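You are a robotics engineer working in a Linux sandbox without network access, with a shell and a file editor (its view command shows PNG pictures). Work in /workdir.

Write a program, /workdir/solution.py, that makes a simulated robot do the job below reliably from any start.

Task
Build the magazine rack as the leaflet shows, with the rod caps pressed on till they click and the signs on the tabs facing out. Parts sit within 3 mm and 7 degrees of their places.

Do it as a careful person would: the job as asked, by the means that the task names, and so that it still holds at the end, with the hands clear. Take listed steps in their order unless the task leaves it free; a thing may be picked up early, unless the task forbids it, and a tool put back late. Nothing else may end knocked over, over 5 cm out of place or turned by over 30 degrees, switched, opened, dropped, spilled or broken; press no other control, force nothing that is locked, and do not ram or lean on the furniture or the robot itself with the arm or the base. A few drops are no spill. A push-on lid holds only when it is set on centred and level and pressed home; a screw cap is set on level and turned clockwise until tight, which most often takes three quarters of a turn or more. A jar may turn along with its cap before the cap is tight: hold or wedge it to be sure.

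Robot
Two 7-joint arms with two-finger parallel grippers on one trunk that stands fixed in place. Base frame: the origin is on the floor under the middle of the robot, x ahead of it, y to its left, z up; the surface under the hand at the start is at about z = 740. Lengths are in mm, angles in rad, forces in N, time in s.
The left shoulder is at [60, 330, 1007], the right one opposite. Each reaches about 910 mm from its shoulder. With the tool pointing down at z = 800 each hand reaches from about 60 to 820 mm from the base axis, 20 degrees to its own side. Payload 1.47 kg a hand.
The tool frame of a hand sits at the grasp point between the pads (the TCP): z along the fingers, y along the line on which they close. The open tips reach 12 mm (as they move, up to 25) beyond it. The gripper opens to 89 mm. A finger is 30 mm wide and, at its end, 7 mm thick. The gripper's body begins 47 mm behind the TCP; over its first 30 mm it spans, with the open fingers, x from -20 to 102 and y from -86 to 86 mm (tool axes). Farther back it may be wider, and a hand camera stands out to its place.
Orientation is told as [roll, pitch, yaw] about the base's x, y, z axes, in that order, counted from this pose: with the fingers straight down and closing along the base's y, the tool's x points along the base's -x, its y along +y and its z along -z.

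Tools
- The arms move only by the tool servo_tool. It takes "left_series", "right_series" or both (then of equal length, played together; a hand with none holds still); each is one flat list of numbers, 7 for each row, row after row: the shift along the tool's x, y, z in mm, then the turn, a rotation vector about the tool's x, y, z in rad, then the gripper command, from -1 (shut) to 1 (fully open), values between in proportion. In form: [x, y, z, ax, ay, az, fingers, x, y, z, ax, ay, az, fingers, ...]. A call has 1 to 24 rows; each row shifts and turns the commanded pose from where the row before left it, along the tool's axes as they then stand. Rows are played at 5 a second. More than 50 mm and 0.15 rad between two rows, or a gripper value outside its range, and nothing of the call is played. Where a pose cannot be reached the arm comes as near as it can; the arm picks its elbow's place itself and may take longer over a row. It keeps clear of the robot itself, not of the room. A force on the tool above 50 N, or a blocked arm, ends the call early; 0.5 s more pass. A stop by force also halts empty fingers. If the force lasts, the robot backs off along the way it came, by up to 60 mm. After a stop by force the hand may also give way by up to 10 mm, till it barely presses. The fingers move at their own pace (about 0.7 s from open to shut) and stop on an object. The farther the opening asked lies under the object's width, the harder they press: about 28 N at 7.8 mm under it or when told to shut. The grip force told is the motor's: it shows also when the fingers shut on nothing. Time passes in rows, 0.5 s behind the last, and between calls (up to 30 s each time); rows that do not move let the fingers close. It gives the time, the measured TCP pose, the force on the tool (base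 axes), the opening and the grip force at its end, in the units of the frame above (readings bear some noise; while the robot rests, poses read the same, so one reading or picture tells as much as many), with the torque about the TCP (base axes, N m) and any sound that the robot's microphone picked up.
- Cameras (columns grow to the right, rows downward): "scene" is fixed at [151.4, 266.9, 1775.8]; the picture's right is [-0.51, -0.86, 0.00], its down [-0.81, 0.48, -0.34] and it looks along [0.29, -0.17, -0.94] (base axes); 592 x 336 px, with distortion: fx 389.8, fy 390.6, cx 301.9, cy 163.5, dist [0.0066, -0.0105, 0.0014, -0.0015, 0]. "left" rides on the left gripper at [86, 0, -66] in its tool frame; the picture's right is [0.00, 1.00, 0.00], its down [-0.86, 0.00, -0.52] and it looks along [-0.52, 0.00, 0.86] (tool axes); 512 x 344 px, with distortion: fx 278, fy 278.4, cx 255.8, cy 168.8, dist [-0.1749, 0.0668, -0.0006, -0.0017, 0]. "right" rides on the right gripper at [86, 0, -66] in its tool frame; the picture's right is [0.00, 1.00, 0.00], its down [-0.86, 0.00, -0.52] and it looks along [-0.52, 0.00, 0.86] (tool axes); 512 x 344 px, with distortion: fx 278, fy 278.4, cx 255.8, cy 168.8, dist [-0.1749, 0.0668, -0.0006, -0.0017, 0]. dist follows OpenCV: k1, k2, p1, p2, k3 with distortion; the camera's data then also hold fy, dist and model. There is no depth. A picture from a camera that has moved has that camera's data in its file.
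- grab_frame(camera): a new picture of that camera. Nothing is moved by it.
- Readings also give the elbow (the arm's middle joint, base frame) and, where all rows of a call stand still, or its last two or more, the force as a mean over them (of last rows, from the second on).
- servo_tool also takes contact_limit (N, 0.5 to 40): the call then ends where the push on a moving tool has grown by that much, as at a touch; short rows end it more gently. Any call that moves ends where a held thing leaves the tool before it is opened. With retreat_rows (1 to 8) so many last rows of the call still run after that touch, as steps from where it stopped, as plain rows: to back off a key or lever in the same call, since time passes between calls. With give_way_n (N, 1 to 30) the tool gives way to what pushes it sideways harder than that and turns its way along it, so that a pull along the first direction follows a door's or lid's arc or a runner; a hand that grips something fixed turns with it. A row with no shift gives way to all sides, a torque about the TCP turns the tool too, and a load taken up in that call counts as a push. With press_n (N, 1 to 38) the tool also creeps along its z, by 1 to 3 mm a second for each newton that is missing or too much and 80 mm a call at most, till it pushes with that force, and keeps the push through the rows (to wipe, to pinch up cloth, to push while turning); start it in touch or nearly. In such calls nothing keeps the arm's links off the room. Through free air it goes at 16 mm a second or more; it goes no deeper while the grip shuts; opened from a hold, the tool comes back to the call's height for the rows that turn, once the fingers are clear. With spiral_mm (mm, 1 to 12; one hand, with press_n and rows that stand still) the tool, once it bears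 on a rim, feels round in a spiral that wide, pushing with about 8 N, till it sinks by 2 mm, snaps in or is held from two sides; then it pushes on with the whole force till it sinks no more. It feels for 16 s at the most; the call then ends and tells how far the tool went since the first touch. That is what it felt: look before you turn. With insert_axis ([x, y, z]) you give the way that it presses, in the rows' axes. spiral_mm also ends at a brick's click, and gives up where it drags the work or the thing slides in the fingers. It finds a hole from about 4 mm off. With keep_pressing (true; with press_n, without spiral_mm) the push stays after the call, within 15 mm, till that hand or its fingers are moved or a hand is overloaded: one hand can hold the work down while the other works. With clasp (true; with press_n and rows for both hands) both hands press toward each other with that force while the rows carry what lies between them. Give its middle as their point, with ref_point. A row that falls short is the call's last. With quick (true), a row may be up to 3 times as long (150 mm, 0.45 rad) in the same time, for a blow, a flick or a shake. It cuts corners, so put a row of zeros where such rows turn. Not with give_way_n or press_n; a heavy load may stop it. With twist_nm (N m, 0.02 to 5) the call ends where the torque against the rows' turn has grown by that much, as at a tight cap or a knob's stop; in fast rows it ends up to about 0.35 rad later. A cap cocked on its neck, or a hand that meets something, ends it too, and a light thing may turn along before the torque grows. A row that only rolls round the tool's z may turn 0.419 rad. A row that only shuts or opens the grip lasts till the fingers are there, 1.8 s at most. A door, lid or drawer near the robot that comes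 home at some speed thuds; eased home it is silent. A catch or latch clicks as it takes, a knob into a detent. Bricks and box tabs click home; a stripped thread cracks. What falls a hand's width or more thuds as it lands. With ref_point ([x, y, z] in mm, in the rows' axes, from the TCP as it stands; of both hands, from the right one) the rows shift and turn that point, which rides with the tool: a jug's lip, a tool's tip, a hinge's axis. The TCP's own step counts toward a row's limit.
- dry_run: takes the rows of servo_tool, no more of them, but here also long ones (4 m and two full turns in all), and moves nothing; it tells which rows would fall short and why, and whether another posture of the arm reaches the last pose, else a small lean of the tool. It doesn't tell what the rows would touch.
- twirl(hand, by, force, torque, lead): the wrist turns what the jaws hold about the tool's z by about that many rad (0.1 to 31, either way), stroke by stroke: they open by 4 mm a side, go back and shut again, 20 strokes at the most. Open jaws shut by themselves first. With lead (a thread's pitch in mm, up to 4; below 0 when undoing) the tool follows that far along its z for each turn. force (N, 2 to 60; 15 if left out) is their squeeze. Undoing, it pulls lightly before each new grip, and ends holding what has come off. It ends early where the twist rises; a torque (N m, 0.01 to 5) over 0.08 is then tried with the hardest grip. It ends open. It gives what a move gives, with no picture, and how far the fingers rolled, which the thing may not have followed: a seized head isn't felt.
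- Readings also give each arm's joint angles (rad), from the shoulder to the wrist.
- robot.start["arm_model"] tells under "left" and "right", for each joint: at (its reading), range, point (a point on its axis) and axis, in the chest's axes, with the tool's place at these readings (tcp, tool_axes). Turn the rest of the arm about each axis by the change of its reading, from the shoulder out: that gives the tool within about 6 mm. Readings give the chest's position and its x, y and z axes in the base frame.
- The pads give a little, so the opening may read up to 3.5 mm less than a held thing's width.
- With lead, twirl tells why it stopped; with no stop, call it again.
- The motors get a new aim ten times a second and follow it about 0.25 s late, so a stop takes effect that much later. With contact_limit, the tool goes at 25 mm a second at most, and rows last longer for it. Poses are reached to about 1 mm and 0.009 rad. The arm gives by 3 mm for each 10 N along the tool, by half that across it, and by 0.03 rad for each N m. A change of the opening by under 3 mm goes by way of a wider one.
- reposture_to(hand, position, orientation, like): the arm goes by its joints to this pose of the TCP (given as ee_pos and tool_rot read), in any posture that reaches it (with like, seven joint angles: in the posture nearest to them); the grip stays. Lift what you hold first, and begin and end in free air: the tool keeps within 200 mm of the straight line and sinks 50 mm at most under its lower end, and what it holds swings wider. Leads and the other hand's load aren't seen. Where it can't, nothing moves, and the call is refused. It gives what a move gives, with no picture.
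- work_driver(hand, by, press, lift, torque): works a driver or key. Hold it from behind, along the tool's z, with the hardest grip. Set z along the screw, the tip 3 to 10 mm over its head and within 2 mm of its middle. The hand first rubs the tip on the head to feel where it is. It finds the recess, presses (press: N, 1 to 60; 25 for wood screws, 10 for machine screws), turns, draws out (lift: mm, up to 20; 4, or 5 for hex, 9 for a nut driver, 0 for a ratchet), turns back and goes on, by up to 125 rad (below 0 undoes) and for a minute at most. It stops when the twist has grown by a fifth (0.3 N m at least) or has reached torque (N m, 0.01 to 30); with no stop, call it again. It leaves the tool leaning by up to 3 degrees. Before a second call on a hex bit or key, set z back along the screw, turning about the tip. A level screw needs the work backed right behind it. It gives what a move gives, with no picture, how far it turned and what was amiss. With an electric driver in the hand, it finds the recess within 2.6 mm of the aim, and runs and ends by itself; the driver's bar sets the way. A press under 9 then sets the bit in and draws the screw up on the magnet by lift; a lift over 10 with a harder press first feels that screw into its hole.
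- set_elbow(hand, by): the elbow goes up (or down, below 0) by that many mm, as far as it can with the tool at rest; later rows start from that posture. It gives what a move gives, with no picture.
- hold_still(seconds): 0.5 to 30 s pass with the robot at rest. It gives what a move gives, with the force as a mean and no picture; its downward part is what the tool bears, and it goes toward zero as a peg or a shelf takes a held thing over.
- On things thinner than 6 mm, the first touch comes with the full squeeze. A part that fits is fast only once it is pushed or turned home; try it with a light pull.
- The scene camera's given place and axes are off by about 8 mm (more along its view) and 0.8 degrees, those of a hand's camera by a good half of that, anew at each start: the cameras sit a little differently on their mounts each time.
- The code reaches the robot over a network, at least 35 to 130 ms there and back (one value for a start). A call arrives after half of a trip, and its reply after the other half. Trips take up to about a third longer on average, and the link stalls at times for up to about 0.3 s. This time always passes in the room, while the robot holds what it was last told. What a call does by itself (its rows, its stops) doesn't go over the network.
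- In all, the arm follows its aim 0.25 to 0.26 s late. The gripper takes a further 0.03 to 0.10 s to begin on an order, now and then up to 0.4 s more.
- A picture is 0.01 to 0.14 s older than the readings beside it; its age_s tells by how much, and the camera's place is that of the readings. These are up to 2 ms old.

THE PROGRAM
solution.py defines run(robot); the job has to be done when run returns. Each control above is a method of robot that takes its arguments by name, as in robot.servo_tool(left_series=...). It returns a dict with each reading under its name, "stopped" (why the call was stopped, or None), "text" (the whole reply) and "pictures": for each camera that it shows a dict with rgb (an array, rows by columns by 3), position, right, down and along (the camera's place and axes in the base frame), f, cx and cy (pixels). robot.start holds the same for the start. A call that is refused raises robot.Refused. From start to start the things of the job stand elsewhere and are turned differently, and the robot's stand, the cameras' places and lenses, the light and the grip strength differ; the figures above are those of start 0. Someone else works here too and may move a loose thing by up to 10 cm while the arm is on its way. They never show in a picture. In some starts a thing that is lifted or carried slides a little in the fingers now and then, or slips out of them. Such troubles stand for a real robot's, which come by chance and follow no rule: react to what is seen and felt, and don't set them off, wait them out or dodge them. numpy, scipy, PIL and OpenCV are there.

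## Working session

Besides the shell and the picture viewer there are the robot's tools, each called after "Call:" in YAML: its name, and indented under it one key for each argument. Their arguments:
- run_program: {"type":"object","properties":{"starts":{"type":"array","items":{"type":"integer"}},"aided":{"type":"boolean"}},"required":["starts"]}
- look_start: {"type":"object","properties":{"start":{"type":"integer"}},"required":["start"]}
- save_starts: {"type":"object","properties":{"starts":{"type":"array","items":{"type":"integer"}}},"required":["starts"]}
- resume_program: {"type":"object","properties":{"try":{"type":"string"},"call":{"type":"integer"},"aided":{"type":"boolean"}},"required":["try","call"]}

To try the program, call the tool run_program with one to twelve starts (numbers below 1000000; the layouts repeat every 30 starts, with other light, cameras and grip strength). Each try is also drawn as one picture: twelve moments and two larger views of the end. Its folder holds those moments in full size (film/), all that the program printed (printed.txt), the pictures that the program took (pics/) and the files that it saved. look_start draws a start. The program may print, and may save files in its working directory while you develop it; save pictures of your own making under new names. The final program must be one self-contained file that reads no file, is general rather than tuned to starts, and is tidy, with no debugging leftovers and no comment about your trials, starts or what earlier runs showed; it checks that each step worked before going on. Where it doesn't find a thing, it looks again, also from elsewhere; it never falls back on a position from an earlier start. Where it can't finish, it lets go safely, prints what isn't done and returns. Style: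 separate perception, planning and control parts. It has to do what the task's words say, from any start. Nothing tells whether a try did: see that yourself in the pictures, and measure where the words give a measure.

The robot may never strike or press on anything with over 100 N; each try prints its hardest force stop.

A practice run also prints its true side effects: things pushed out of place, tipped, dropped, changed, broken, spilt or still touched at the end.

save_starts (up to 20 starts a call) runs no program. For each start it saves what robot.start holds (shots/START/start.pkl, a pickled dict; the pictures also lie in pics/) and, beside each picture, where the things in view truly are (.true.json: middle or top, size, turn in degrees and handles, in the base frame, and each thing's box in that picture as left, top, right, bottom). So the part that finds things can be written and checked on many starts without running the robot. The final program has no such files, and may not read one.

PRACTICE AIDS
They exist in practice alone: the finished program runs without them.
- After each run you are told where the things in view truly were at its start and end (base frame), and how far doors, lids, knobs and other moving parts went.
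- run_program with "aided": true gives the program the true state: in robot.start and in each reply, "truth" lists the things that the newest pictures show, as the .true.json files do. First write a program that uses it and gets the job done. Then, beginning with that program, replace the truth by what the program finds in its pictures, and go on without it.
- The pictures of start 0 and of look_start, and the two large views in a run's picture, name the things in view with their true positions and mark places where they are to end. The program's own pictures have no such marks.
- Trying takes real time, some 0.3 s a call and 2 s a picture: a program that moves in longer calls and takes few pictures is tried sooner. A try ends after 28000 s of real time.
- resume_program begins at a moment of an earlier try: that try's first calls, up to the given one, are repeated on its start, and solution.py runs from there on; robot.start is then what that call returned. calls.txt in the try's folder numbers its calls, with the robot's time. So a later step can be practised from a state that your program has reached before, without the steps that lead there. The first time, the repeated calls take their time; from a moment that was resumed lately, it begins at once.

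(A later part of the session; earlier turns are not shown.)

Call:
run_program:
  starts: [1,4,20,10]

```text
start 1: the program ran to its end; ended at 466 s after 296 calls; force stops 0; side effects: rack rod1 is still touched; picture: runs/018_start1/film.png
truly, at the start (base frame, mm): end board middle [415.0, 517.0, 829.0], turned -90.0 degrees; divider middle [415.0, 565.0, 811.0], turned -90.0 degrees; divider middle [415.0, 469.0, 811.0], turned -90.0 degrees; divider middle [415.0, 373.0, 811.0], turned -90.0 degrees; end board middle [415.0, 421.0, 829.0], turned -90.0 degrees; tie rod middle [465.0, -55.0, 767.0], turned 0.0 degrees; tie rod middle [535.0, -55.0, 767.0], turned 0.0 degrees; season tab middle [305.0, -81.0, 769.0], turned -90.0 degrees; season tab middle [305.0, 45.0, 769.0], turned -90.0 degrees; season tab middle [305.0, -144.0, 769.0], turned -90.0 degrees; season tab middle [305.0, -18.0, 769.0], turned -90.0 degrees; rod cap middle [390.0, -9.0, 760.0], turned -90.0 degrees; rod cap middle [390.0, -89.0, 760.0], turned -90.0 degrees; rack base middle [415.0, 210.0, 759.0], turned -90.0 degrees; rack leaflet middle [762.0, 327.0, 873.0], turned -101.0 degrees; rack project board middle [415.0, 210.0, 754.0], turned -90.0 degrees
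truly, at the end (base frame, mm): end board middle [425.0, 293.0, 839.0], turned -89.0 degrees; divider middle [426.0, 167.0, 821.0], turned -89.0 degrees; divider middle [425.0, 250.0, 821.0], turned -89.0 degrees; divider middle [426.0, 209.0, 821.0], turned -89.0 degrees; end board middle [427.0, 125.0, 839.0], turned -89.0 degrees; tie rod middle [539.0, 205.0, 844.0], turned 0.0 degrees; tie rod middle [314.0, 193.0, 843.0], turned 1.0 degrees; season tab middle [305.0, -81.0, 769.0], turned -90.0 degrees; season tab middle [305.0, 45.0, 769.0], turned -90.0 degrees; season tab middle [305.0, -144.0, 769.0], turned -90.0 degrees; season tab middle [305.0, -18.0, 769.0], turned -90.0 degrees; rod cap middle [390.0, -9.0, 760.0], turned -90.0 degrees; rod cap middle [390.0, -89.0, 760.0], turned -90.0 degrees; rack base middle [414.0, 208.0, 759.0], turned -89.0 degrees; rack project board middle [415.0, 210.0, 754.0], turned -90.0 degrees; rack leaflet middle [762.0, 327.0, 873.0], turned -101.0 degrees
Not done: far rod, since the left hand did not get through: out of reach

start 4: the program ran to its end; ended at 498 s after 347 calls; force stops 0; side effects: none; picture: runs/018_start4/film.png
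truly, at the start (base frame, mm): end board middle [465.0, 317.0, 829.0], turned -90.0 degrees; divider middle [465.0, 365.0, 811.0], turned -90.0 degrees; divider middle [465.0, 269.0, 811.0], turned -90.0 degrees; divider middle [465.0, 173.0, 811.0], turned -90.0 degrees; end board middle [465.0, 221.0, 829.0], turned -90.0 degrees; tie rod middle [516.0, -255.0, 767.0], turned 0.0 degrees; tie rod middle [586.0, -255.0, 767.0], turned 0.0 degrees; season tab middle [355.0, -281.0, 769.0], turned -90.0 degrees; season tab middle [355.0, -155.0, 769.0], turned -90.0 degrees; season tab middle [355.0, -344.0, 769.0], turned -90.0 degrees; season tab middle [355.0, -218.0, 769.0], turned -90.0 degrees; rod cap middle [440.0, -209.0, 760.0], turned -90.0 degrees; rod cap middle [440.0, -289.0, 760.0], turned -90.0 degrees; rack base middle [465.0, 10.0, 759.0], turned -90.0 degrees; rack project board middle [465.0, 10.0, 754.0], turned -90.0 degrees
truly, at the end (base frame, mm): end board middle [477.0, 94.0, 839.0], turned -90.0 degrees; divider middle [477.0, 10.0, 821.0], turned -90.0 degrees; divider middle [477.0, 52.0, 821.0], turned -90.0 degrees; divider middle [477.0, -32.0, 821.0], turned -90.0 degrees; end board middle [477.0, -74.0, 839.0], turned -90.0 degrees; tie rod middle [365.0, 8.0, 843.0], turned 0.0 degrees; tie rod middle [589.0, 8.0, 843.0], turned 0.0 degrees; season tab middle [331.0, 73.0, 779.0], turned -90.0 degrees; season tab middle [355.0, -155.0, 769.0], turned -90.0 degrees; season tab middle [355.0, -344.0, 769.0], turned -90.0 degrees; season tab middle [355.0, -218.0, 769.0], turned -90.0 degrees; rod cap middle [365.0, 111.0, 843.0], turned 179.0 degrees; rod cap middle [589.0, 111.0, 843.0], turned 179.0 degrees; rack base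 middle [465.0, 10.0, 759.0], turned -90.0 degrees; rack project board middle [465.0, 10.0, 754.0], turned -90.0 degrees
Not done: pink tab, since no pink tab is to be seen

start 20: the program ran to its end; ended at 721 s after 468 calls; force stops 0; side effects: none; picture: runs/018_start20/film.png
truly, at the start (base frame, mm): end board middle [515.0, 467.0, 829.0], turned -90.0 degrees; divider middle [515.0, 515.0, 811.0], turned -90.0 degrees; divider middle [515.0, 419.0, 811.0], turned -90.0 degrees; divider middle [515.0, 323.0, 811.0], turned -90.0 degrees; end board middle [515.0, 371.0, 829.0], turned -90.0 degrees; tie rod middle [566.0, -105.0, 767.0], turned 0.0 degrees; tie rod middle [636.0, -105.0, 767.0], turned 0.0 degrees; season tab middle [405.0, -131.0, 769.0], turned -90.0 degrees; season tab middle [405.0, -5.0, 769.0], turned -90.0 degrees; season tab middle [405.0, -194.0, 769.0], turned -90.0 degrees; season tab middle [405.0, -68.0, 769.0], turned -90.0 degrees; rod cap middle [490.0, -59.0, 760.0], turned -90.0 degrees; rod cap middle [490.0, -139.0, 760.0], turned -90.0 degrees; rack base middle [515.0, 160.0, 759.0], turned -90.0 degrees; rack project board middle [515.0, 160.0, 754.0], turned -90.0 degrees
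truly, at the end (base frame, mm): end board middle [527.0, 244.0, 839.0], turned -90.0 degrees; divider middle [527.0, 160.0, 821.0], turned -90.0 degrees; divider middle [527.0, 202.0, 821.0], turned -90.0 degrees; divider middle [527.0, 118.0, 821.0], turned -90.0 degrees; end board middle [527.0, 76.0, 839.0], turned -90.0 degrees; tie rod middle [639.0, 157.0, 843.0], turned 0.0 degrees; tie rod middle [415.0, 158.0, 843.0], turned 0.0 degrees; season tab middle [381.0, 223.0, 779.0], turned -90.0 degrees; season tab middle [370.0, 123.0, 771.0], turned 133.0 degrees; season tab middle [405.0, -194.0, 769.0], turned -90.0 degrees; season tab middle [405.0, -68.0, 769.0], turned -90.0 degrees; rod cap middle [415.0, 261.0, 843.0], turned 1.0 degrees; rack base middle [515.0, 160.0, 759.0], turned -90.0 degrees; rack project board middle [515.0, 160.0, 754.0], turned -90.0 degrees; rack leaflet middle [870.0, 263.0, 873.0], turned -78.0 degrees
Not done: pink tab, since the right hand did not get through: stopped in row 12 (right hand): the held thing left the tool; the commanded pose is now the measured one

start 10: the program ran to its end; ended at 531 s after 351 calls; force stops 1, the hardest at 50 N; side effects: rack end1 is still touched; rack rod2 is still touched; picture: runs/018_start10/film.png
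truly, at the start (base frame, mm): end board middle [515.0, 367.0, 829.0], turned -90.0 degrees; divider middle [515.0, 415.0, 811.0], turned -90.0 degrees; divider middle [515.0, 319.0, 811.0], turned -90.0 degrees; divider middle [515.0, 223.0, 811.0], turned -90.0 degrees; end board middle [515.0, 271.0, 829.0], turned -90.0 degrees; tie rod middle [566.0, -205.0, 767.0], turned 0.0 degrees; tie rod middle [636.0, -205.0, 767.0], turned 0.0 degrees; season tab middle [405.0, -231.0, 769.0], turned -90.0 degrees; season tab middle [405.0, -105.0, 769.0], turned -90.0 degrees; season tab middle [405.0, -294.0, 769.0], turned -90.0 degrees; season tab middle [405.0, -168.0, 769.0], turned -90.0 degrees; rod cap middle [490.0, -159.0, 760.0], turned -90.0 degrees; rod cap middle [490.0, -239.0, 760.0], turned -90.0 degrees; rack base middle [515.0, 60.0, 759.0], turned -90.0 degrees; rack project board middle [515.0, 60.0, 754.0], turned -90.0 degrees
truly, at the end (base frame, mm): end board middle [526.0, -24.0, 839.0], turned -90.0 degrees; divider middle [527.0, 61.0, 821.0], turned -90.0 degrees; divider middle [527.0, 102.0, 821.0], turned -90.0 degrees; divider middle [527.0, 18.0, 821.0], turned -90.0 degrees; end board middle [527.0, 144.0, 839.0], turned -90.0 degrees; tie rod middle [638.0, 56.0, 843.0], turned 0.0 degrees; tie rod middle [415.0, 55.0, 843.0], turned 0.0 degrees; season tab middle [405.0, -231.0, 769.0], turned -90.0 degrees; season tab middle [405.0, -105.0, 769.0], turned -90.0 degrees; season tab middle [405.0, -294.0, 769.0], turned -90.0 degrees; rod cap middle [415.0, 158.0, 843.0], turned 174.0 degrees; rod cap middle [490.0, -239.0, 760.0], turned -91.0 degrees; rack base middle [515.0, 60.0, 759.0], turned -90.0 degrees; rack project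 board middle [515.0, 60.0, 754.0], turned -90.0 degrees; rack leaflet middle [857.0, 25.0, 873.0], turned -89.0 degrees
Not done: near cap, since the left hand did not get through: stopped in row 6 (left hand): the force on the tool passed its limit at 50 N (the readings are from after the stop); the commanded pose is now the measured one
```

```bash
cd /workdir; echo == 1; grep -v cand runs/018_start1/notes.txt | cut -c1-150 | sed -n '/near rod/,$p'; tail -4 runs/018_start1/trace.txt | cut -c1-420; echo == 10;  grep -v cand runs/018_start10/notes.txt | cut -c1-150 | sed -n '/near rod/,$p'; tail -12 runs/018_start10/trace.txt | cut -c1-200
```

```text
== 1
[175] ===== near rod
[178] base [ 0.12 -0.15 -0.06] 0.97
[182] close rod [ 120.83 -348.32   -2.62    0.22   -0.      0.1 ] 0.81
[186] grip 0 21.4 [ 0.25  1.7  -0.26 -0.11 -0.12 -0.26]
[189] held [-0.92 -0.39  0.48 -0.24 -0.   -0.45] 0.76
[193] rod True [ 1.47 -5.08 -0.88  0.27  0.11  0.1 ] [-1.5, 0.5, 0.8] [-0.03, 0.0, 0.02]
[195] held [ 0.15 -0.29  0.02  0.65 -0.    0.1 ] 0.75
[199] rod True [  0.26 -31.4   -1.86  -0.    -0.11  -0.01] [0.4, 0.5, 0.5] [0.0, -0.02, -0.04]
[201] held [-0.49 -0.36  0.05  0.3   0.   -0.05] 0.77
[205] rod False [-0.36 -1.36  0.63 -0.1  -0.38 -0.06] [-0.5, -0.2, -0.7] [-0.02, 0.01, -0.01]
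[207] base [ -0.29 -46.36   0.05] 0.73
[207]   leans [(-2, 21.6, 0.16), (-1, 0.2, 0.56), (0, 4.7, 0.99), (1, 4.7, 0.93), (2, 12.1, 0.81)]
[216] base lost 0.475
[218] base [-0.05  4.53 -0.24] 0.89
[218]   leans [(-2, 0.7, 0.17), (-1, 1.6, 0.5), (0, 0.4, 0.96), (1, 0.4, 0.75), (2, 2.6, 0.46)]
[221] ===== far rod
[225] base [ 0.23 41.37  0.1 ] 0.74
[227] close rod [  51.26 -348.41   -2.74    0.3    -0.      0.15] 0.81
[231] grip 0 21.6 [ 0.34  1.12  0.08  0.14 -0.32 -0.09]
[234] held [-0.77 -0.21  0.92 -0.31 -0.   -0.34] 0.76
[238] rod False [0.57 0.76 0.61 0.11 0.05 0.06] [0.2, 0.2, -0.4] [-0.01, 0.02, -0.02]
[240] base [-0.89  0.01  0.03] 0.63
[240]   leans [(-2, 11.4, 0.77), (-1, 0.7, 0.99), (0, 0.9, 0.88), (1, 9.2, 0.9), (2, 11.2, 0.66)]
[249] base lost 0.5789473684210527
[251] base [-0.14  3.34 -0.18] 0.85
[251]   leans [(-2, -3.5, 0.96), (-1, -2.9, 0.96), (0, -2.6, 0.96), (1, 5.8, 0.91), (2, 7.8, 0.64)]
[260] base [-0.22  0.    0.24] 0.71
[260]   leans [(-2, -3.2, 0.98), (-1, -2.7, 0.97), (0, -2.4, 0.94), (1, 5.9, 0.84), (2, -3.0, 0.95)]
[269] base [  3.45 -63.14   0.38] 0.72
[269]   leans [(-2, 18.3, 0.17), (-1, 16.3, 0.39), (0, 18.3, 0.99), (1, 18.6, 0.94), (2, 18.3, 0.91)]
[278] base lost 0.45714285714285713
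[280] base [-3.7  22.41  0.18] 0.82
[280]   leans [(-2, 4.3, 0.16), (-1, -13.0, 0.45), (0, -4.8, 0.81), (1, -5.1, 0.71), (2, -7.2, 0.56)]
[286] base [  0.02 -66.22   0.27] 0.74
[286]   leans [(-2, -9.1, 0.12), (-1, 11.8, 0.16), (0, 7.8, 0.39), (1, 19.3, 0.97), (2, -17.0, 0.59)]
[295] base [  29.44 -104.12    0.09] 0.72
[295]   leans [(-2, 15.0, 0.12), (-1, -4.5, 0.05), (0, -17.8, 0.06), (1, 16.5, 0.11), (2, 8.1, 0.14)]
[296] Not done: far rod, since the left hand did not get through: out of reach
293 servo  t460.7 l n2 [381.1, 147.7, 971.7] [   0.1    0.2 -179.2] F[0.4, -0.1, 0.2] T[-0.02, 0.0, 0.04] g17.6 e1298
294 servo  t462.6 l n6 [404.6, 144.5, 1068.6] [   0.1   26.3 -179.5] F[-0.3, -1.2, 0.7] T[-0.03, 0.01, -0.04] g88.5 e1268
295 grab_ {'camera': 'left'}
296 servo  t466.1 l n7 [409.3, 33.7, 1000.9] [   0.1    8.  -179.4] F[-0.4, 0.2, -0.1] T[-0.01, 0.0, 0.0] g19.9 e1301 left hand out of reach, approached as far as the arm can: row 4 (row 4: the arm would meet the other arm; short by 19.0 mm and 0.052 rad)
== 10
[198] ===== near rod
[201] base [-0.07  0.2  -0.09] 0.94
[205] close rod [ 119.99 -350.49   -2.06    0.31    0.      0.01] 0.83
[209] grip 0 21.7 [-0.7  -0.55  1.14  0.03  0.11  0.13]
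[212] held [ 0.53 -0.56  0.6  -0.27  0.    0.41] 0.71
[216] rod False [ 0.5  -1.9   0.44  0.32 -0.11 -0.26] [0.1, -0.5, 0.1] [-0.04, 0.07, 0.16]
[218] base [-0.4  -0.    0.04] 0.68
[218]   leans [(-2, 11.5, 0.91), (-1, 0.6, 0.99), (0, 9.0, 0.81), (1, 8.9, 0.85), (2, 0.2, 0.94)]
[227] base [-0.4  -0.3  -0.02] 0.78
[227]   leans [(-2, -0.4, 0.93), (-1, 0.2, 0.99), (0, 8.7, 0.81), (1, 8.4, 0.84), (2, -0.4, 0.93)]
[236] base [-0.35 -0.01 -0.18] 0.7
[236]   leans [(-2, -0.2, 0.91), (-1, 0.3, 0.99), (0, -0.1, 0.9), (1, 8.5, 0.81), (2, -0.2, 0.93)]
[245] base [-0.49 -0.01 -0.14] 0.7
[245]   leans [(-2, -0.3, 1.0), (-1, 0.2, 0.99), (0, -0.2, 0.93), (1, -0.1, 0.75), (2, -0.4, 0.93)]
[248] ===== far rod
[252] base [-0.3   0.38 -0.  ] 0.97
[254] close rod [  50.11 -350.24   -2.35    0.33    0.     -0.02] 0.84
[258] grip 0 21.6 [ 0.3  -0.34 -0.14  0.03  0.36 -0.1 ]
[261] held [-0.19 -0.71  0.98 -0.17  0.    0.37] 0.76
[265] rod True [  1.13 -23.07  -0.19   0.05   0.1    0.41] [-1.6, -1.3, 1.8] [0.05, 0.04, 0.1]
[267] held [-0.11 -0.17  0.06  0.34 -0.    0.27] 0.77
[271] rod False [-0.92 -1.94 -0.84 -0.07 -0.26  0.11] [1.6, -0.9, 1.1] [0.03, -0.04, -0.04]
[273] base [-0.43  0.01 -0.08] 0.71
[273]   leans [(-2, 12.0, 0.81), (-1, 0.5, 0.97), (0, 0.6, 0.88), (1, 0.7, 0.79), (2, 0.3, 0.94)]
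[282] base [-0.44  0.01 -0.16] 0.7
[282]   leans [(-2, 3.5, 0.96), (-1, 0.2, 0.97), (0, 0.3, 0.88), (1, 0.4, 0.79), (2, -0.2, 0.93)]
[291] base [-0.58  0.01 -0.34] 0.7
[291]   leans [(-2, 1.5, 0.94), (-1, 0.2, 0.97), (0, 0.3, 0.86), (1, 0.5, 0.81), (2, 0.1, 0.93)]
[294] ===== near cap
[299] close rod cap [ -25.1  -230.7    -8.69    0.88    0.      0.01] 1.0
[303] grip 0 29.0 [0.51 0.06 1.23 0.05 0.12 0.15]
[306] grip 1 21.9 [ 0.58 -0.14  0.21  0.05  0.12  0.15]
[310] base [-0.37  0.31 -0.07] 1.0
[310] head [-0.39 -7.95 -0.58  0.   -0.   -0.06] 1.0
[317] held [ 0.17  1.04  1.08 -0.75 -0.   -0.31] 0.84
[321] True [-1.17  9.84 -1.49  0.42 -0.11  0.17] [-0.6, 1.3, -0.4] [0.1, -1.0, -0.4] [-0.31 -3.98 -0.06] 
[322] None [-0.37  8.54 -0.29  0.42 -0.11  0.17] [0.7, 0.8, 0.1] [-0.3, -0.8, -0.4] [-0.41 -2.11  0.09] 
[323] None [-0.19  8.24 -0.39  0.42 -0.22  0.3 ] [1.7, 2.8, 2.7] [-1.6, -2.4, 0.2] [-0.51 -1.69 -0.19] 
[324] None [-0.13  6.6  -0.05  0.3  -0.22  0.18] [2.9, 1.4, 2.3] [-0.8, -2.0, -0.4] [-0.38  0.79 -0.21] 
[325] None [ 0.03  5.7  -0.05  0.3  -0.11  0.17] [0.8, 0.8, 0.9] [-0.5, -0.1, 0.3] [-0.95  2.21  0.31] 
[326] None [ 0.21  4.    0.35  0.3  -0.22  0.3 ] [0.5, 5.1, 4.0] [-0.3, -5.1, -0.3] [-0.5   1.91  0.11] snap
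[327] eased [ 0.47  0.26  0.18 -0.1  -0.22 -0.1 ] [-1.5, -4.0, 3.7] [-0.1, 3.1, -0.8] [-0.91 -1.66  0.16] snap
[332] base [ -0.51 -58.85   0.05] 0.72
[332]   leans [(-2, 15.1, 0.11), (-1, 0.7, 0.5), (0, 17.1, 0.97), (1, 17.3, 0.94), (2, 17.0, 0.95)]
[341] base [-0.02 12.5  -0.2 ] 0.64
[341]   leans [(-2, 1.9, 0.16), (-1, -3.7, 0.5), (0, 4.7, 0.74), (1, -0.3, 0.71), (2, 3.4, 0.45)]
[350] base [-0.17  3.22 -0.07] 0.84
[350]   leans [(-2, 3.6, 0.17), (-1, -8.6, 0.49), (0, 1.6, 0.81), (1, 1.6, 0.78), (2, -4.0, 0.55)]
[351] Not done: near cap, since the left hand did not get through: stopped in row 6 (left hand): the force on the tool passed its limit at 50 N (the r
340 servo  t514.9 l n6 [503.1, 39.8, 1069.5] [  0.4  26.1 180. ] F[0.3, 0.7, -0.3] T[0.02, 0.0, 0.01] g88.7 e1305
341 grab_ {'camera': 'left'}
342 servo  t517.6 l n6 [567.4, 18.1, 923.6] [  0.1   0.1 179.9] F[0.2, 0.5, -0.3] T[-0.02, -0.01, -0.01] g19.9 e1250
343 servo {'contact_limit': 4} t519.6 l n7 [572.9, 17.6, 899.0] [  0.1   0.1 179.9] F[-0.4, -0.4, 0.2] T[0.02, -0.01, -0.01] g19.9 e1240
344 servo  t520.8 l n2 [572.8, 17.6, 899.0] [  0.1   0.1 179.9] F[-1.4, -0.9, -1.2] T[0.0, 0.0, -0.01] g9.7 e1240
345 servo  t522.6 l n6 [572.9, 11.6, 898.6] [  0.1   0.1 179.9] F[0.4, 0.8, -0.1] T[0.01, -0.01, -0.04] g9.7 e1238
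346 servo  t523.8 l n2 [572.9, 11.6, 898.5] [  0.1   0.1 179.9] F[0.5, -0.4, 0.0] T[0.03, 0.01, 0.02] g17.6 e1238
347 servo  t525.0 l n3 [572.5, 11.6, 924.2] [  0.1   0.1 179.9] F[-0.3, -0.1, -0.4] T[-0.03, -0.01, 0.0] g17.6 e1241
348 servo  t526.0 l n2 [572.3, 11.1, 972.7] [  0.1   0.1 179.9] F[0.0, -0.7, -1.2] T[-0.02, -0.01, 0.0] g17.6 e1246
349 servo  t527.8 l n6 [501.9, 53.7, 1072.3] [   0.2   26.4 -180. ] F[0.4, 0.6, 0.2] T[-0.03, -0.03, 0.01] g88.4 e1306
350 grab_ {'camera': 'left'}
351 servo  t530.6 l n6 [570.9, -34.2, 941.6] [  -0.3   -0.4 -180. ] F[-0.5, -0.1, 0.9] T[0.0, 0.0, 0.01] g20.0 e1224 stops so far: 1, the hardest at 50 N stopped in row 6 (left hand): the force on the
```

```bash
cd /workdir && echo == 4; cat runs/018_start4/notes.txt | cut -c1-150 | tail -14; echo == 20; cat runs/018_start20/notes.txt | cut -c1-150 | sed -n '/= true/,$p'; tail -8 runs/018_start20/trace.txt | cut -c1-260
```

```text
== 4
[318] grip 0 32.2 [-0.55  0.61  0.9   0.11  0.26 -0.1 ]
[321] held [ 0.46  1.96 -1.43 -1.02  0.69 -0.16] 0.92
[321] base [-0.04  0.11  0.1 ] 0.87
[325] peck 0.0 True [-13.77  -0.42   1.62] [0.4, -0.1, -0.3]
[327] peck 0.4 True [-13.17  -0.28   1.63] [-0.8, 0.0, -0.1]
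[329] peck 0.6 True [-13.01  -0.25   1.83] [-0.3, 0.5, 1.1]
[331] peck 0.8 True [-13.41   0.15   1.53] [-0.6, -0.5, -0.7]
[333] peck 1.1 False [-13.27   1.42  -3.77] [-0.8, 0.0, 0.5]
[334] wall True -0.55 [0.1, 0.2, 0.8]
[336] level [-0.41  1.63 -5.56  0.15 -0.09  0.13] [0.2, 1.1, -0.8] [0.07, 0.04, -0.02]
[339] tab [-0.74 -0.   -0.5   0.97  1.61 -0.12] 0.61
[341] pressed True [-1.9  -0.4   0.12  0.29 -0.12  0.18] [ 1.88 -0.4   0.31] [0.8, 0.1, -0.4]
[342] ===== pink tab
[347] Not done: pink tab, since no pink tab is to be seen
== 20
[411] ===== true
[416] base [0.09 0.02 0.08] 0.84
[416]   leans [(-2, -0.1, 0.92), (-1, -0.2, 0.97), (0, -0.2, 0.99), (1, -0.5, 0.99), (2, -0.6, 0.88)]
[416]   rod -1 [ 0.17 -0.35 -0.08] 1.0 [ 0.21 -0.35 -0.25] 1.0
[416]   rod 1 [ 0.14 -0.71  0.12] 0.96 [ 0.73 -0.8   0.03] 1.0
[416] ===== prep
[419] ===== green tab
[421] cand [ 406.03 -130.42  748.29   -0.42   -0.     91.47] 0.93
[421] cand [ 306.68 -104.1   748.52   -0.     -0.01  100.01] 0.0
[421] cand [316.53 -45.24 748.52  -0.    -0.01 100.01] 0.0
[421] cand [316.69 -14.2  748.53   0.    -0.01  80.01] 0.0
[423] close green tab [-107.74 -291.35  -20.44   -0.42   -0.     90.18] 0.63
[427] grip 0 32.0 [-0.25 -0.3  -0.57 -0.12  0.02 -0.06]
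[430] held [-0.48 -1.15 -0.19  0.54  0.15  0.43] 0.87
[430] base [ 0.97 -0.55 -0.01] 0.94
[434] peck 0.0 True [-14.03  -1.01  -0.8 ] [0.6, -0.3, 1.1]
[436] peck 0.2 True [-14.13  -0.61  -0.9 ] [0.2, -0.1, 0.2]
[438] peck 0.4 True [-12.94   0.27  -0.95] [1.2, -0.4, 0.3]
[440] peck 0.7 True [-12.65   1.68  -0.95] [0.7, -0.1, 0.1]
[442] peck 0.4 True [-13.25   0.77  -0.95] [0.0, -0.3, 0.7]
[444] peck 0.0 True [-13.53   0.1   -1.02] [0.3, 0.2, 1.9]
[446] peck -1.9 True [-12.82  -0.99  -1.02] [-0.4, -0.5, 1.1]
[448] peck -2.2 False [-12.94  -2.13  -4.45] [-0.3, -0.4, -0.6]
[449] wall False -2.0 [0.6, 2.4, 1.9]
[451] level [-0.28 -1.47 -5.45 -0.   -0.41  0.17] [-0.2, 3.1, 1.3] [0.13, -0.04, 0.04]
[454] tab [-1.24  0.21 -0.52  0.49  1.57  0.66] 0.52
[456] pressed True [ 0.93  1.42 -0.06  0.04 -0.18  0.16] [-0.92  1.42 -0.15] [0.0, 0.5, -0.3]
[457] ===== pink tab
[460] cand [406.05  -4.07 748.38   0.07  -0.01  89.52] 1.0
[462] close pink tab [-109.34 -165.    -20.34    0.07   -0.     90.46] 0.98
[466] grip 0 31.9 [-0.77  1.41 -0.25 -0.11 -0.3   0.22]
[468] Not done: pink tab, since the right hand did not get through: stopped in row 12 (right hand): the held thing left the tool; the commanded pose i
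461 servo  t711.4 r n9 [396.6, -4.7, 855.2] [ -0.2 -12.7  -0.6] F[-0.3, 0.4, 0.0] T[-0.01, -0.05, 0.01] g48.1 e1295
462 grab_ {'camera': 'right'}
463 servo  t712.4 r n1 [396.1, -4.3, 839.4] [ -0.1 -12.7   0.4] F[0.9, 0.7, 0.1] T[0.02, 0.04, -0.02] g48.1 e1292
464 servo  t713.2 r n1 [396.2, -4.4, 827.9] [  0.1 -13.1   0.3] F[0.8, 0.1, 0.5] T[-0.03, 0.0, -0.01] g48.1 e1289
465 servo {'contact_limit': 5} t715.2 r n7 [397.7, -3.7, 800.5] [  0.2 -13.2   0.2] F[0.2, 0.0, 0.5] T[-0.02, 0.03, 0.03] g48.1 e1280
466 servo  t716.5 r n2 [397.7, -3.7, 800.6] [  0.2 -13.2   0.2] F[-0.2, -0.5, -0.9] T[-0.03, -0.01, -0.01] g31.9 e1280
467 servo  t717.7 r n3 [397.4, -4.4, 824.6] [  0.2 -13.2   0.2] F[0.4, -0.6, 0.5] T[0.01, -0.01, -0.01] g31.9 e1290
468 servo  t720.6 r n19 [376.4, 139.1, 971.7] [  0.2 -13.    0.5] F[-1.3, 1.2, -0.6] T[-0.05, -0.2, -0.01] g0.0 e1277 heard: thud stopped in row 12 (right hand): the held thing left the tool; the commanded pose is now the measured one
```

```bash
cd /workdir && cat build.sh && wc -l src/*.py dev/hook.py dev/off.py && cat src/1_head.py src/2_kit.py src/3_vision.py
```

```text
#!/bin/bash
# build.sh ["python line"]  -> solution.py with dev hooks
{ cat src/[1-9]*.py; echo; echo "$1"; cat dev/hook.py; } > solution.py
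python3 -m py_compile solution.py
   98 src/1_head.py
   53 src/2_kit.py
  248 src/3_vision.py
  255 src/4_things.py
  155 src/5_plan.py
  128 src/6_control.py
  390 src/7_steps.py
   62 dev/hook.py
   35 dev/off.py
 1424 total
"""Builds the magazine rack of the leaflet: dividers, end boards, tie rods, rod caps and season tabs.

Lengths are in mm and forces in N; angles are in degrees unless they are rotation vectors.
The rack's frame lies in the middle of the base's top face: x along the slots, away from the tabs,
y to the left, z up.
"""
from functools import partial
from typing import Callable, NamedTuple

import cv2
import numpy as np
from scipy import ndimage
from scipy.spatial import ConvexHull
from scipy.spatial.transform import Rotation


class Trouble(Exception):
    """A step could not be done."""


# ---------------------------------------------------------------------------------------------
# Geometry
# ---------------------------------------------------------------------------------------------

def rotation(rotvec):
    return cv2.Rodrigues(np.asarray(rotvec, float))[0]


def rotvec_of(matrix):
    return Rotation.from_matrix(matrix).as_rotvec()


def unit(vectors):
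    return vectors / np.maximum(np.linalg.norm(vectors, axis=-1, keepdims=True), 1e-9)


class Pose:
    """A place with its axes. `a @ b` chains poses, `a @ points` carries points along."""

    def __init__(self, p=(0, 0, 0), axes=np.eye(3)):
        self.p = np.array(p, float)
        self.axes = np.array(axes, float)

    def __matmul__(self, other):
        if isinstance(other, Pose):
            return Pose(self @ other.p, self.axes @ other.axes)
        return np.asarray(other, float) @ self.axes.T + self.p

    def inv(self):
        return Pose(-self.p @ self.axes, self.axes.T)

    def shifted(self, shift):
        """Moved along the axes of the outer frame."""
        return Pose(self.p + shift, self.axes)

    def nudged(self, step):
        """Moved by a shift and a rotation vector in its own axes."""
        return self @ Pose(step[:3], rotation(step[3:6]))

    def step_to(self, other):
        """The shift and rotation vector, in its own axes, that lead to the other pose."""
        between = self.inv() @ other
        return np.r_[between.p, rotvec_of(between.axes)]

    @property
    def yaw(self):
        return np.degrees(np.arctan2(-self.axes[0, 1], self.axes[1, 1]))


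def at(x=0.0, y=0.0, z=0.0, roll=0.0, pitch=0.0, yaw=0.0):
    return Pose((x, y, z), Rotation.from_euler("xyz", (roll, pitch, yaw), degrees=True).as_matrix())


def distance(a, b):
    return np.linalg.norm(a.p - b.p)


def grid(xs=(0,), ys=(0,), zs=(0,)):
    return np.stack(np.meshgrid(xs, ys, zs, indexing="ij"), -1).reshape(-1, 3).astype(float)


def span(reach, step):
    count = int(round(reach / step))
    return step * np.arange(-count, count + 1)


UP = np.array([0, 0, 1.0])
FINGERS_DOWN = Pose(axes=np.diag([-1.0, 1.0, -1.0]))
CAMERA_MOUNT = Pose((86.3, 0, -66), np.array([[0, 1, 0], [-0.85574, 0, -0.5174], [-0.5174, 0, 0.85574]]).T)
FULL_GAP = 89.0
TABLE_Z = 740.0


def tip_reach(gap):
    """How far the finger tips stand out beyond the TCP at this opening."""
    return np.interp(gap, (0, 30, 45, 65, FULL_GAP), (25, 25, 23.5, 19.5, 12))


# ---------------------------------------------------------------------------------------------
# The kit and its leaflet
# ---------------------------------------------------------------------------------------------

MAT_Z = TABLE_Z + 9                # top of the project board
BASE_SIZE = (300.0, 210.0, 20.0)
SLOT_PITCH = 42.0
SLOT_X, SLOT_SIZE = 12.0, (251.2, 7.2)
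TAB_SLOT_X, TAB_SLOT_SIZE = -134.1, (5.0, 33.2)
SLOT_DEPTH = 10.0


class Plate(NamedTuple):
    """A flat part. Its frame lies in the middle of its lower edge: x along it, y across, z up."""
    name: str
    thickness: float
    half_outline: tuple            # (x, z) from the lower corner round to the middle of the top
    tilt: float = 2.5              # with which it is dipped into its slot, one corner first,
    inset: float = 4.0             # and how far from the slot's end

    @property
    def length(self):
        return 2 * self.half_outline[0][0]

    @property
    def height(self):
        return self.half_outline[-1][1]

    @property
    def outline(self):
        return [*self.half_outline, *((-x, z) for x, z in self.half_outline[-2::-1])]


DIVIDER = Plate("divider", 6.0, ((125, 0), (125, 111), (121, 121), (111, 125), (0, 125)))
END_BOARD = Plate("end board", 6.0, ((125, 0), (125, 118), (120, 127), (97, 141), (50, 156), (0, 160)))
TAB = Plate("tab", 4.0, ((16, 0), (16, 36), (12, 40), (0, 40)), tilt=13, inset=2)
HOLE_X, HOLE_Z = 112.0, 85.0       # the rod holes in a board's frame

# Round parts as (y, radius) along their axis. A rod's frame lies under its head, y toward its tip;
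# a cap's lies in its mouth, y toward its closed end.
ROD_LENGTH = 190.0
ROD_SHAFT = ((0, 4), (ROD_LENGTH - 4, 4), (ROD_LENGTH, 1.6))
ROD_HEAD = ((-20, 8), (-19, 10), (-17, 11), (-3, 11), (-1, 10), (0, 8))
CAP_BODY = ((0, 10), (1, 11), (18, 11), (21, 10), (22, 8))
CAP_BORE_DEPTH = 13.0
ROD_REST = 18.0                    # how high the kit holds a rod's axis over the project board

# The leaflet's steps; slots count from the middle one to the left.
DIVIDER_SLOTS = (1, 0, -1)
END_BOARD_SLOTS = (-2, 2)
TABS_FROM_LEFT = ("green", "pink", "yellow", "blue")


# ---------------------------------------------------------------------------------------------
# Perception: cameras and the fitting of outlines
# ---------------------------------------------------------------------------------------------

BRIGHT = np.float32([0.5, 0.4, 0.1])
GOOD_FIT = 0.6                     # the share of an outline that lies on edges when the thing is there


class Camera:
    """A hand camera, with what is known of the errors in its given place."""

    def __init__(self):
        self.mount_error = np.zeros(6)
        self.offsets = []

    def note_offset(self, given_tool, read_tool):
        self.offsets.append(np.r_[given_tool.p - read_tool.p, rotvec_of(given_tool.axes @ read_tool.axes.T)])

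    def tool_pose(self, given_tool):
        offset = np.median(self.offsets, axis=0)
        return Pose(given_tool.p - offset[:3], rotation(-offset[3:]) @ given_tool.axes)


class View:
    """One picture of a hand camera."""

    def __init__(self, picture, camera, read_tool, gap):
        self.rgb = picture["rgb"].astype(np.float32)
        self.focal = np.array([picture["f"], picture.get("fy", picture["f"])])
        self.centre = np.array([picture["cx"], picture["cy"]])
        self.distortion = picture.get("dist", np.zeros(5))
        axes = np.array([picture["right"], picture["down"], picture["along"]]).T
        self.given_tool = Pose(picture["position"], rotation(rotvec_of(axes))) @ CAMERA_MOUNT.inv()
        self.camera = camera
        camera.note_offset(self.given_tool, read_tool)
        self.update()
        self.free = self._free_of_fingers(gap)
        self._slopes = {}

    def update(self):
        self.tool = self.camera.tool_pose(self.given_tool)
        self.pose = (self.tool @ CAMERA_MOUNT).nudged(self.camera.mount_error)

    def _free_of_fingers(self, gap):
        covered = np.ones(self.rgb.shape[:2], np.uint8)
        covered[5:-5, 5:-5] = 0
        tip = tip_reach(gap) - 1.3
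        for sections in (((0, 0, 8), (17, 0, 9)), ((17, 0, 13), (40, -1, 14)), ((36, -1, 18), (62, -gap / 6, 34))):
            corners = np.array([(x, gap / 2 + y, tip - back) for back, *ys in sections for y in ys for x in (-16, 17)])
            for side in (1, -1):
                pixels = self.project(self.tool @ (corners * (1, side, 1)))
                cv2.fillConvexPoly(covered, cv2.convexHull(np.round(pixels).astype(np.int32)), 1)
        return 1 - cv2.dilate(covered, np.ones((5, 5), np.uint8))

    def project(self, points, pose=None):
        """Pixels of points in the base frame."""
        local = (pose or self.pose).inv() @ points
        depth = np.maximum(local[..., 2], 1e-3)
        x, y = np.clip(local[..., 0] / depth, -2, 2), np.clip(local[..., 1] / depth, -2, 2)
        k1, k2, p1, p2, k3 = self.distortion
        r2 = x * x + y * y
        gain = 1 + r2 * (k1 + r2 * (k2 + r2 * k3))
        u = x * gain + 2 * p1 * x * y + p2 * (r2 + 2 * x * x)
        v = y * gain + 2 * p2 * x * y + p1 * (r2 + 2 * y * y)
        return np.stack([u, v], -1) * self.focal + self.centre

    def on_plane(self, pixel, plane):
        """The point of a plane that a pixel shows, in the plane's frame."""
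        lens = np.array([[self.focal[0], 0, self.centre[0]], [0, self.focal[1], self.centre[1]], [0, 0, 1]])
        flat = cv2.undistortPoints(np.float64(pixel).reshape(1, 1, 2), lens, np.float64(self.distortion))
        eye = plane.inv() @ self.pose
        ray = eye.axes @ np.r_[flat.ravel(), 1]
        return eye.p - ray * eye.p[2] / min(ray[2], -1e-3)

    @staticmethod
    def sample(image, pixels, how=cv2.INTER_LINEAR):
        flat = pixels.reshape(-1, 2).astype(np.float32)
        table = np.resize(flat, (-(-len(flat) // 256), 256, 2))
        values = cv2.remap(image, table, None, how, borderMode=cv2.BORDER_REPLICATE)
        return values.reshape(-1, *image.shape[2:])[:len(flat)].reshape(*pixels.shape[:-1], *image.shape[2:])

    def shows(self, pixels):
        return self.sample(self.free, pixels, cv2.INTER_NEAREST) > 0

    def colours(self, points):
        """The colours at those of the points that are in view."""
        pixels = self.project(points)
        return self.sample(self.rgb, pixels)[self.shows(pixels)]

    def from_above(self, plane, xs, ys):
        """The picture as it falls on a plane's grid (rows along x), and where it is valid."""
        pixels = self.project(plane @ grid(xs, ys)).reshape(len(xs), len(ys), 2)
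        return self.sample(self.rgb, pixels), self.shows(pixels)

    def layers(self, tint):
        return self.rgb if tint is None else (self.rgb @ np.float32(tint))[..., None]

    def slopes(self, tint):
        """Change per pixel to the right and downward, as a share of the brightness there."""
        key = None if tint is None else tuple(tint)
        if key not in self._slopes:
            smooth = cv2.GaussianBlur(self.layers(tint), (0, 0), 0.8).reshape(*self.free.shape, -1)
            level = cv2.GaussianBlur(self.rgb @ BRIGHT, (0, 0), 2)[..., None] + 15
            self._slopes[key] = [np.gradient(smooth, axis=axis) / level for axis in (1, 0)]
        return self._slopes[key]


class Outline(NamedTuple):
    """Short pieces of edge: where they lie, which way they run and which way is outside."""
    points: np.ndarray
    along: np.ndarray
    outward: np.ndarray

    def placed(self, pose):
        return Outline(pose @ self.points, self.along @ pose.axes.T, self.outward @ pose.axes.T)

    def only(self, keep):
        return Outline(*(part[keep] for part in self))

    def seen_in(self, view):
        """Pixels, directions and outward normals in a picture."""
        pixels = view.project(self.points)
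        along = unit(view.project(self.points + 0.5 * self.along) - pixels)
        normal = along[:, ::-1] * (1, -1)
        outside = ((view.project(self.points + 0.5 * self.outward) - pixels) * normal).sum(1)
        return pixels, along, normal * np.where(outside < 0, -1, 1)[:, None]


def joined(outlines):
    return Outline(*(np.concatenate(parts) for parts in zip(*outlines)))


def edge(a, b, outward, step):
    a, b = np.array(a, float), np.array(b, float)
    count = max(1, int(round(np.linalg.norm(b - a) / step)))
    share = (np.arange(count)[:, None] + 0.5) / count
    return Outline(a + share * (b - a), np.tile(unit(b - a), (count, 1)), np.tile(outward, (count, 1)).astype(float))


def silhouette(vertices, eye, step):
    """The outline of a convex body as seen from a point."""
    middle = vertices.mean(0)
    forward = unit(middle - eye)
    across = np.linalg.svd(forward[None])[2][1:]
    rays = vertices - eye
    ring = vertices[ConvexHull(rays @ across.T / np.maximum(rays @ forward, 1)[:, None]).vertices]
    pieces = []
    for a, b in zip(ring, np.roll(ring, -1, 0)):
        outward = unit(np.cross(b - a, a - eye))
        pieces.append(edge(a, b, outward * np.sign(outward @ (a - middle)), step))
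    return joined(pieces)


class Shape(NamedTuple):
    """How a thing looks: its outline for an eye in its frame, and a tint that is stronger inside it."""
    outline: Callable
    tint: object = None

    def placed(self, pose, view):
        return self.outline(pose.inv() @ view.pose.p).placed(pose)


class Found(NamedTuple):
    pose: Pose
    quality: float


def edge_strength(view, shape, pose, shifts):
    """How well the outline lies on edges of the picture, for each of many shifts of the pose."""
    outline = shape.placed(pose, view)
    _, along, normal = outline.seen_in(view)
    pixels = view.project(outline.points + shifts[:, None])
    right, down = (view.sample(slope, pixels).reshape(*pixels.shape[:2], -1) for slope in view.slopes(shape.tint))
    across = right * normal[:, :1] + down * normal[:, 1:]
    lengthwise = np.linalg.norm(right * along[:, :1] + down * along[:, 1:], axis=-1)
    across = np.linalg.norm(across, axis=-1) if shape.tint is None else -across[..., 0]
    strength = np.maximum(across - lengthwise, 0)
    shown = view.shows(pixels)
    return (shown * strength / (strength + 0.06)).sum(1) / np.maximum(shown.sum(1), 0.5 * shown.shape[1])


def search(views, shape, poses, shifts):
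    """For each shift (in the poses' own axes), the best of the poses; the best fitting come first."""
    scores = np.array([np.mean([edge_strength(view, shape, pose, shifts @ pose.axes.T) for view in views], axis=0)
                       for pose in poses])
    best = scores.max(0)
    for index in np.argsort(-best):
        yield Found(poses[scores[:, index].argmax()] @ Pose(shifts[index]), best[index])


def nearby_edges(view, outline, tint, reach):
    """The edges of a picture within so many pixels of an outline: pixels, normals, found, in view."""
    pixels, along, normal = outline.seen_in(view)
    offsets = span(reach + 2, 0.5)
    line = pixels[:, None] + normal[:, None] * offsets[:, None]
    strip = np.stack([line + side * along[:, None] for side in (-1, 0, 1)])
    colours = view.sample(view.rgb, strip, cv2.INTER_CUBIC).mean(0)
    slope = 2 * ndimage.gaussian_filter1d(colours, 1.2, axis=1, order=1, mode="nearest")
    slope = np.linalg.norm(slope, axis=-1) / 1.7 if tint is None else -slope @ np.float32(tint)
    before, here, after = slope[:, 3:-5], slope[:, 4:-4], slope[:, 5:-3]
    peaks = np.where((here >= before) & (here > after), here, 0)
    pick = np.arange(len(pixels)), np.argmax(peaks * np.exp(-0.5 * (offsets[4:-4] / reach) ** 2), axis=1)
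    bend = np.minimum(before[pick] - 2 * here[pick] + after[pick], -1e-6)
    offset = offsets[4:-4][pick[1]] + 0.25 * np.clip((before[pick] - after[pick]) / bend, -2, 2)
    shown = view.shows(pixels)
    found = shown & (peaks[pick] > 1.5 + 0.02 * (colours @ BRIGHT).mean(1))
    return pixels + normal * offset[:, None], normal, found, shown


def solve(misses, start, slack, softness, worth=60):
    """Robust least squares on misses in pixels, with each unknown held near 0 by its slack.

    Neighbouring misses err alike, so together they count as no more than `worth` measurements.
    """
    values = start.copy()
    base = misses(values)
    if len(base) < 4:
        return values
    nudges = np.minimum(slack, 1) * 1e-2
    slopes = np.stack([(misses(values + step) - base) / size for step, size in zip(np.diag(nudges), nudges)], 1)
    trust = min(1.0, worth / len(base)) / 0.25 ** 2
    for _ in range(8):
        miss = base + slopes @ (values - start)
        weighted = slopes.T * (trust / (1 + (miss / softness) ** 2))
        values = values - np.linalg.solve(weighted @ slopes + np.diag(slack ** -2.0),
                                          weighted @ miss + values / slack ** 2)
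    return values


def fit(views, shape, guess, slack, reaches=(4, 2.5, 1.5)):
    """Lays a shape on the pictures' edges. The slack is how far off the guess may be (mm and degrees)."""
    slack = np.r_[slack[:3], np.radians(slack[3:]), 0.2] + 1e-4
    values = np.zeros(7)
    for reach in reaches:
        pose = guess.nudged(values)
        outlines = [shape.outline(pose.inv() @ view.pose.p) for view in views]
        edges = [nearby_edges(view, outline.placed(pose), shape.tint, reach) for view, outline in zip(views, outlines)]

        def misses(trial):
            moved = guess.nudged(trial)
            return np.concatenate([((view.project(moved @ outline.points) - pixels) * normal).sum(1)[found] + trial[6]
                                   for view, outline, (pixels, normal, found, _) in zip(views, outlines, edges)])

        values = solve(misses, values, slack, softness=reach / 4)
    expected = sum(max(shown.sum(), 0.4 * len(shown)) for *_, shown in edges)
    return Found(guess.nudged(values), np.sum(np.abs(misses(values)) < 0.7) / expected)
```

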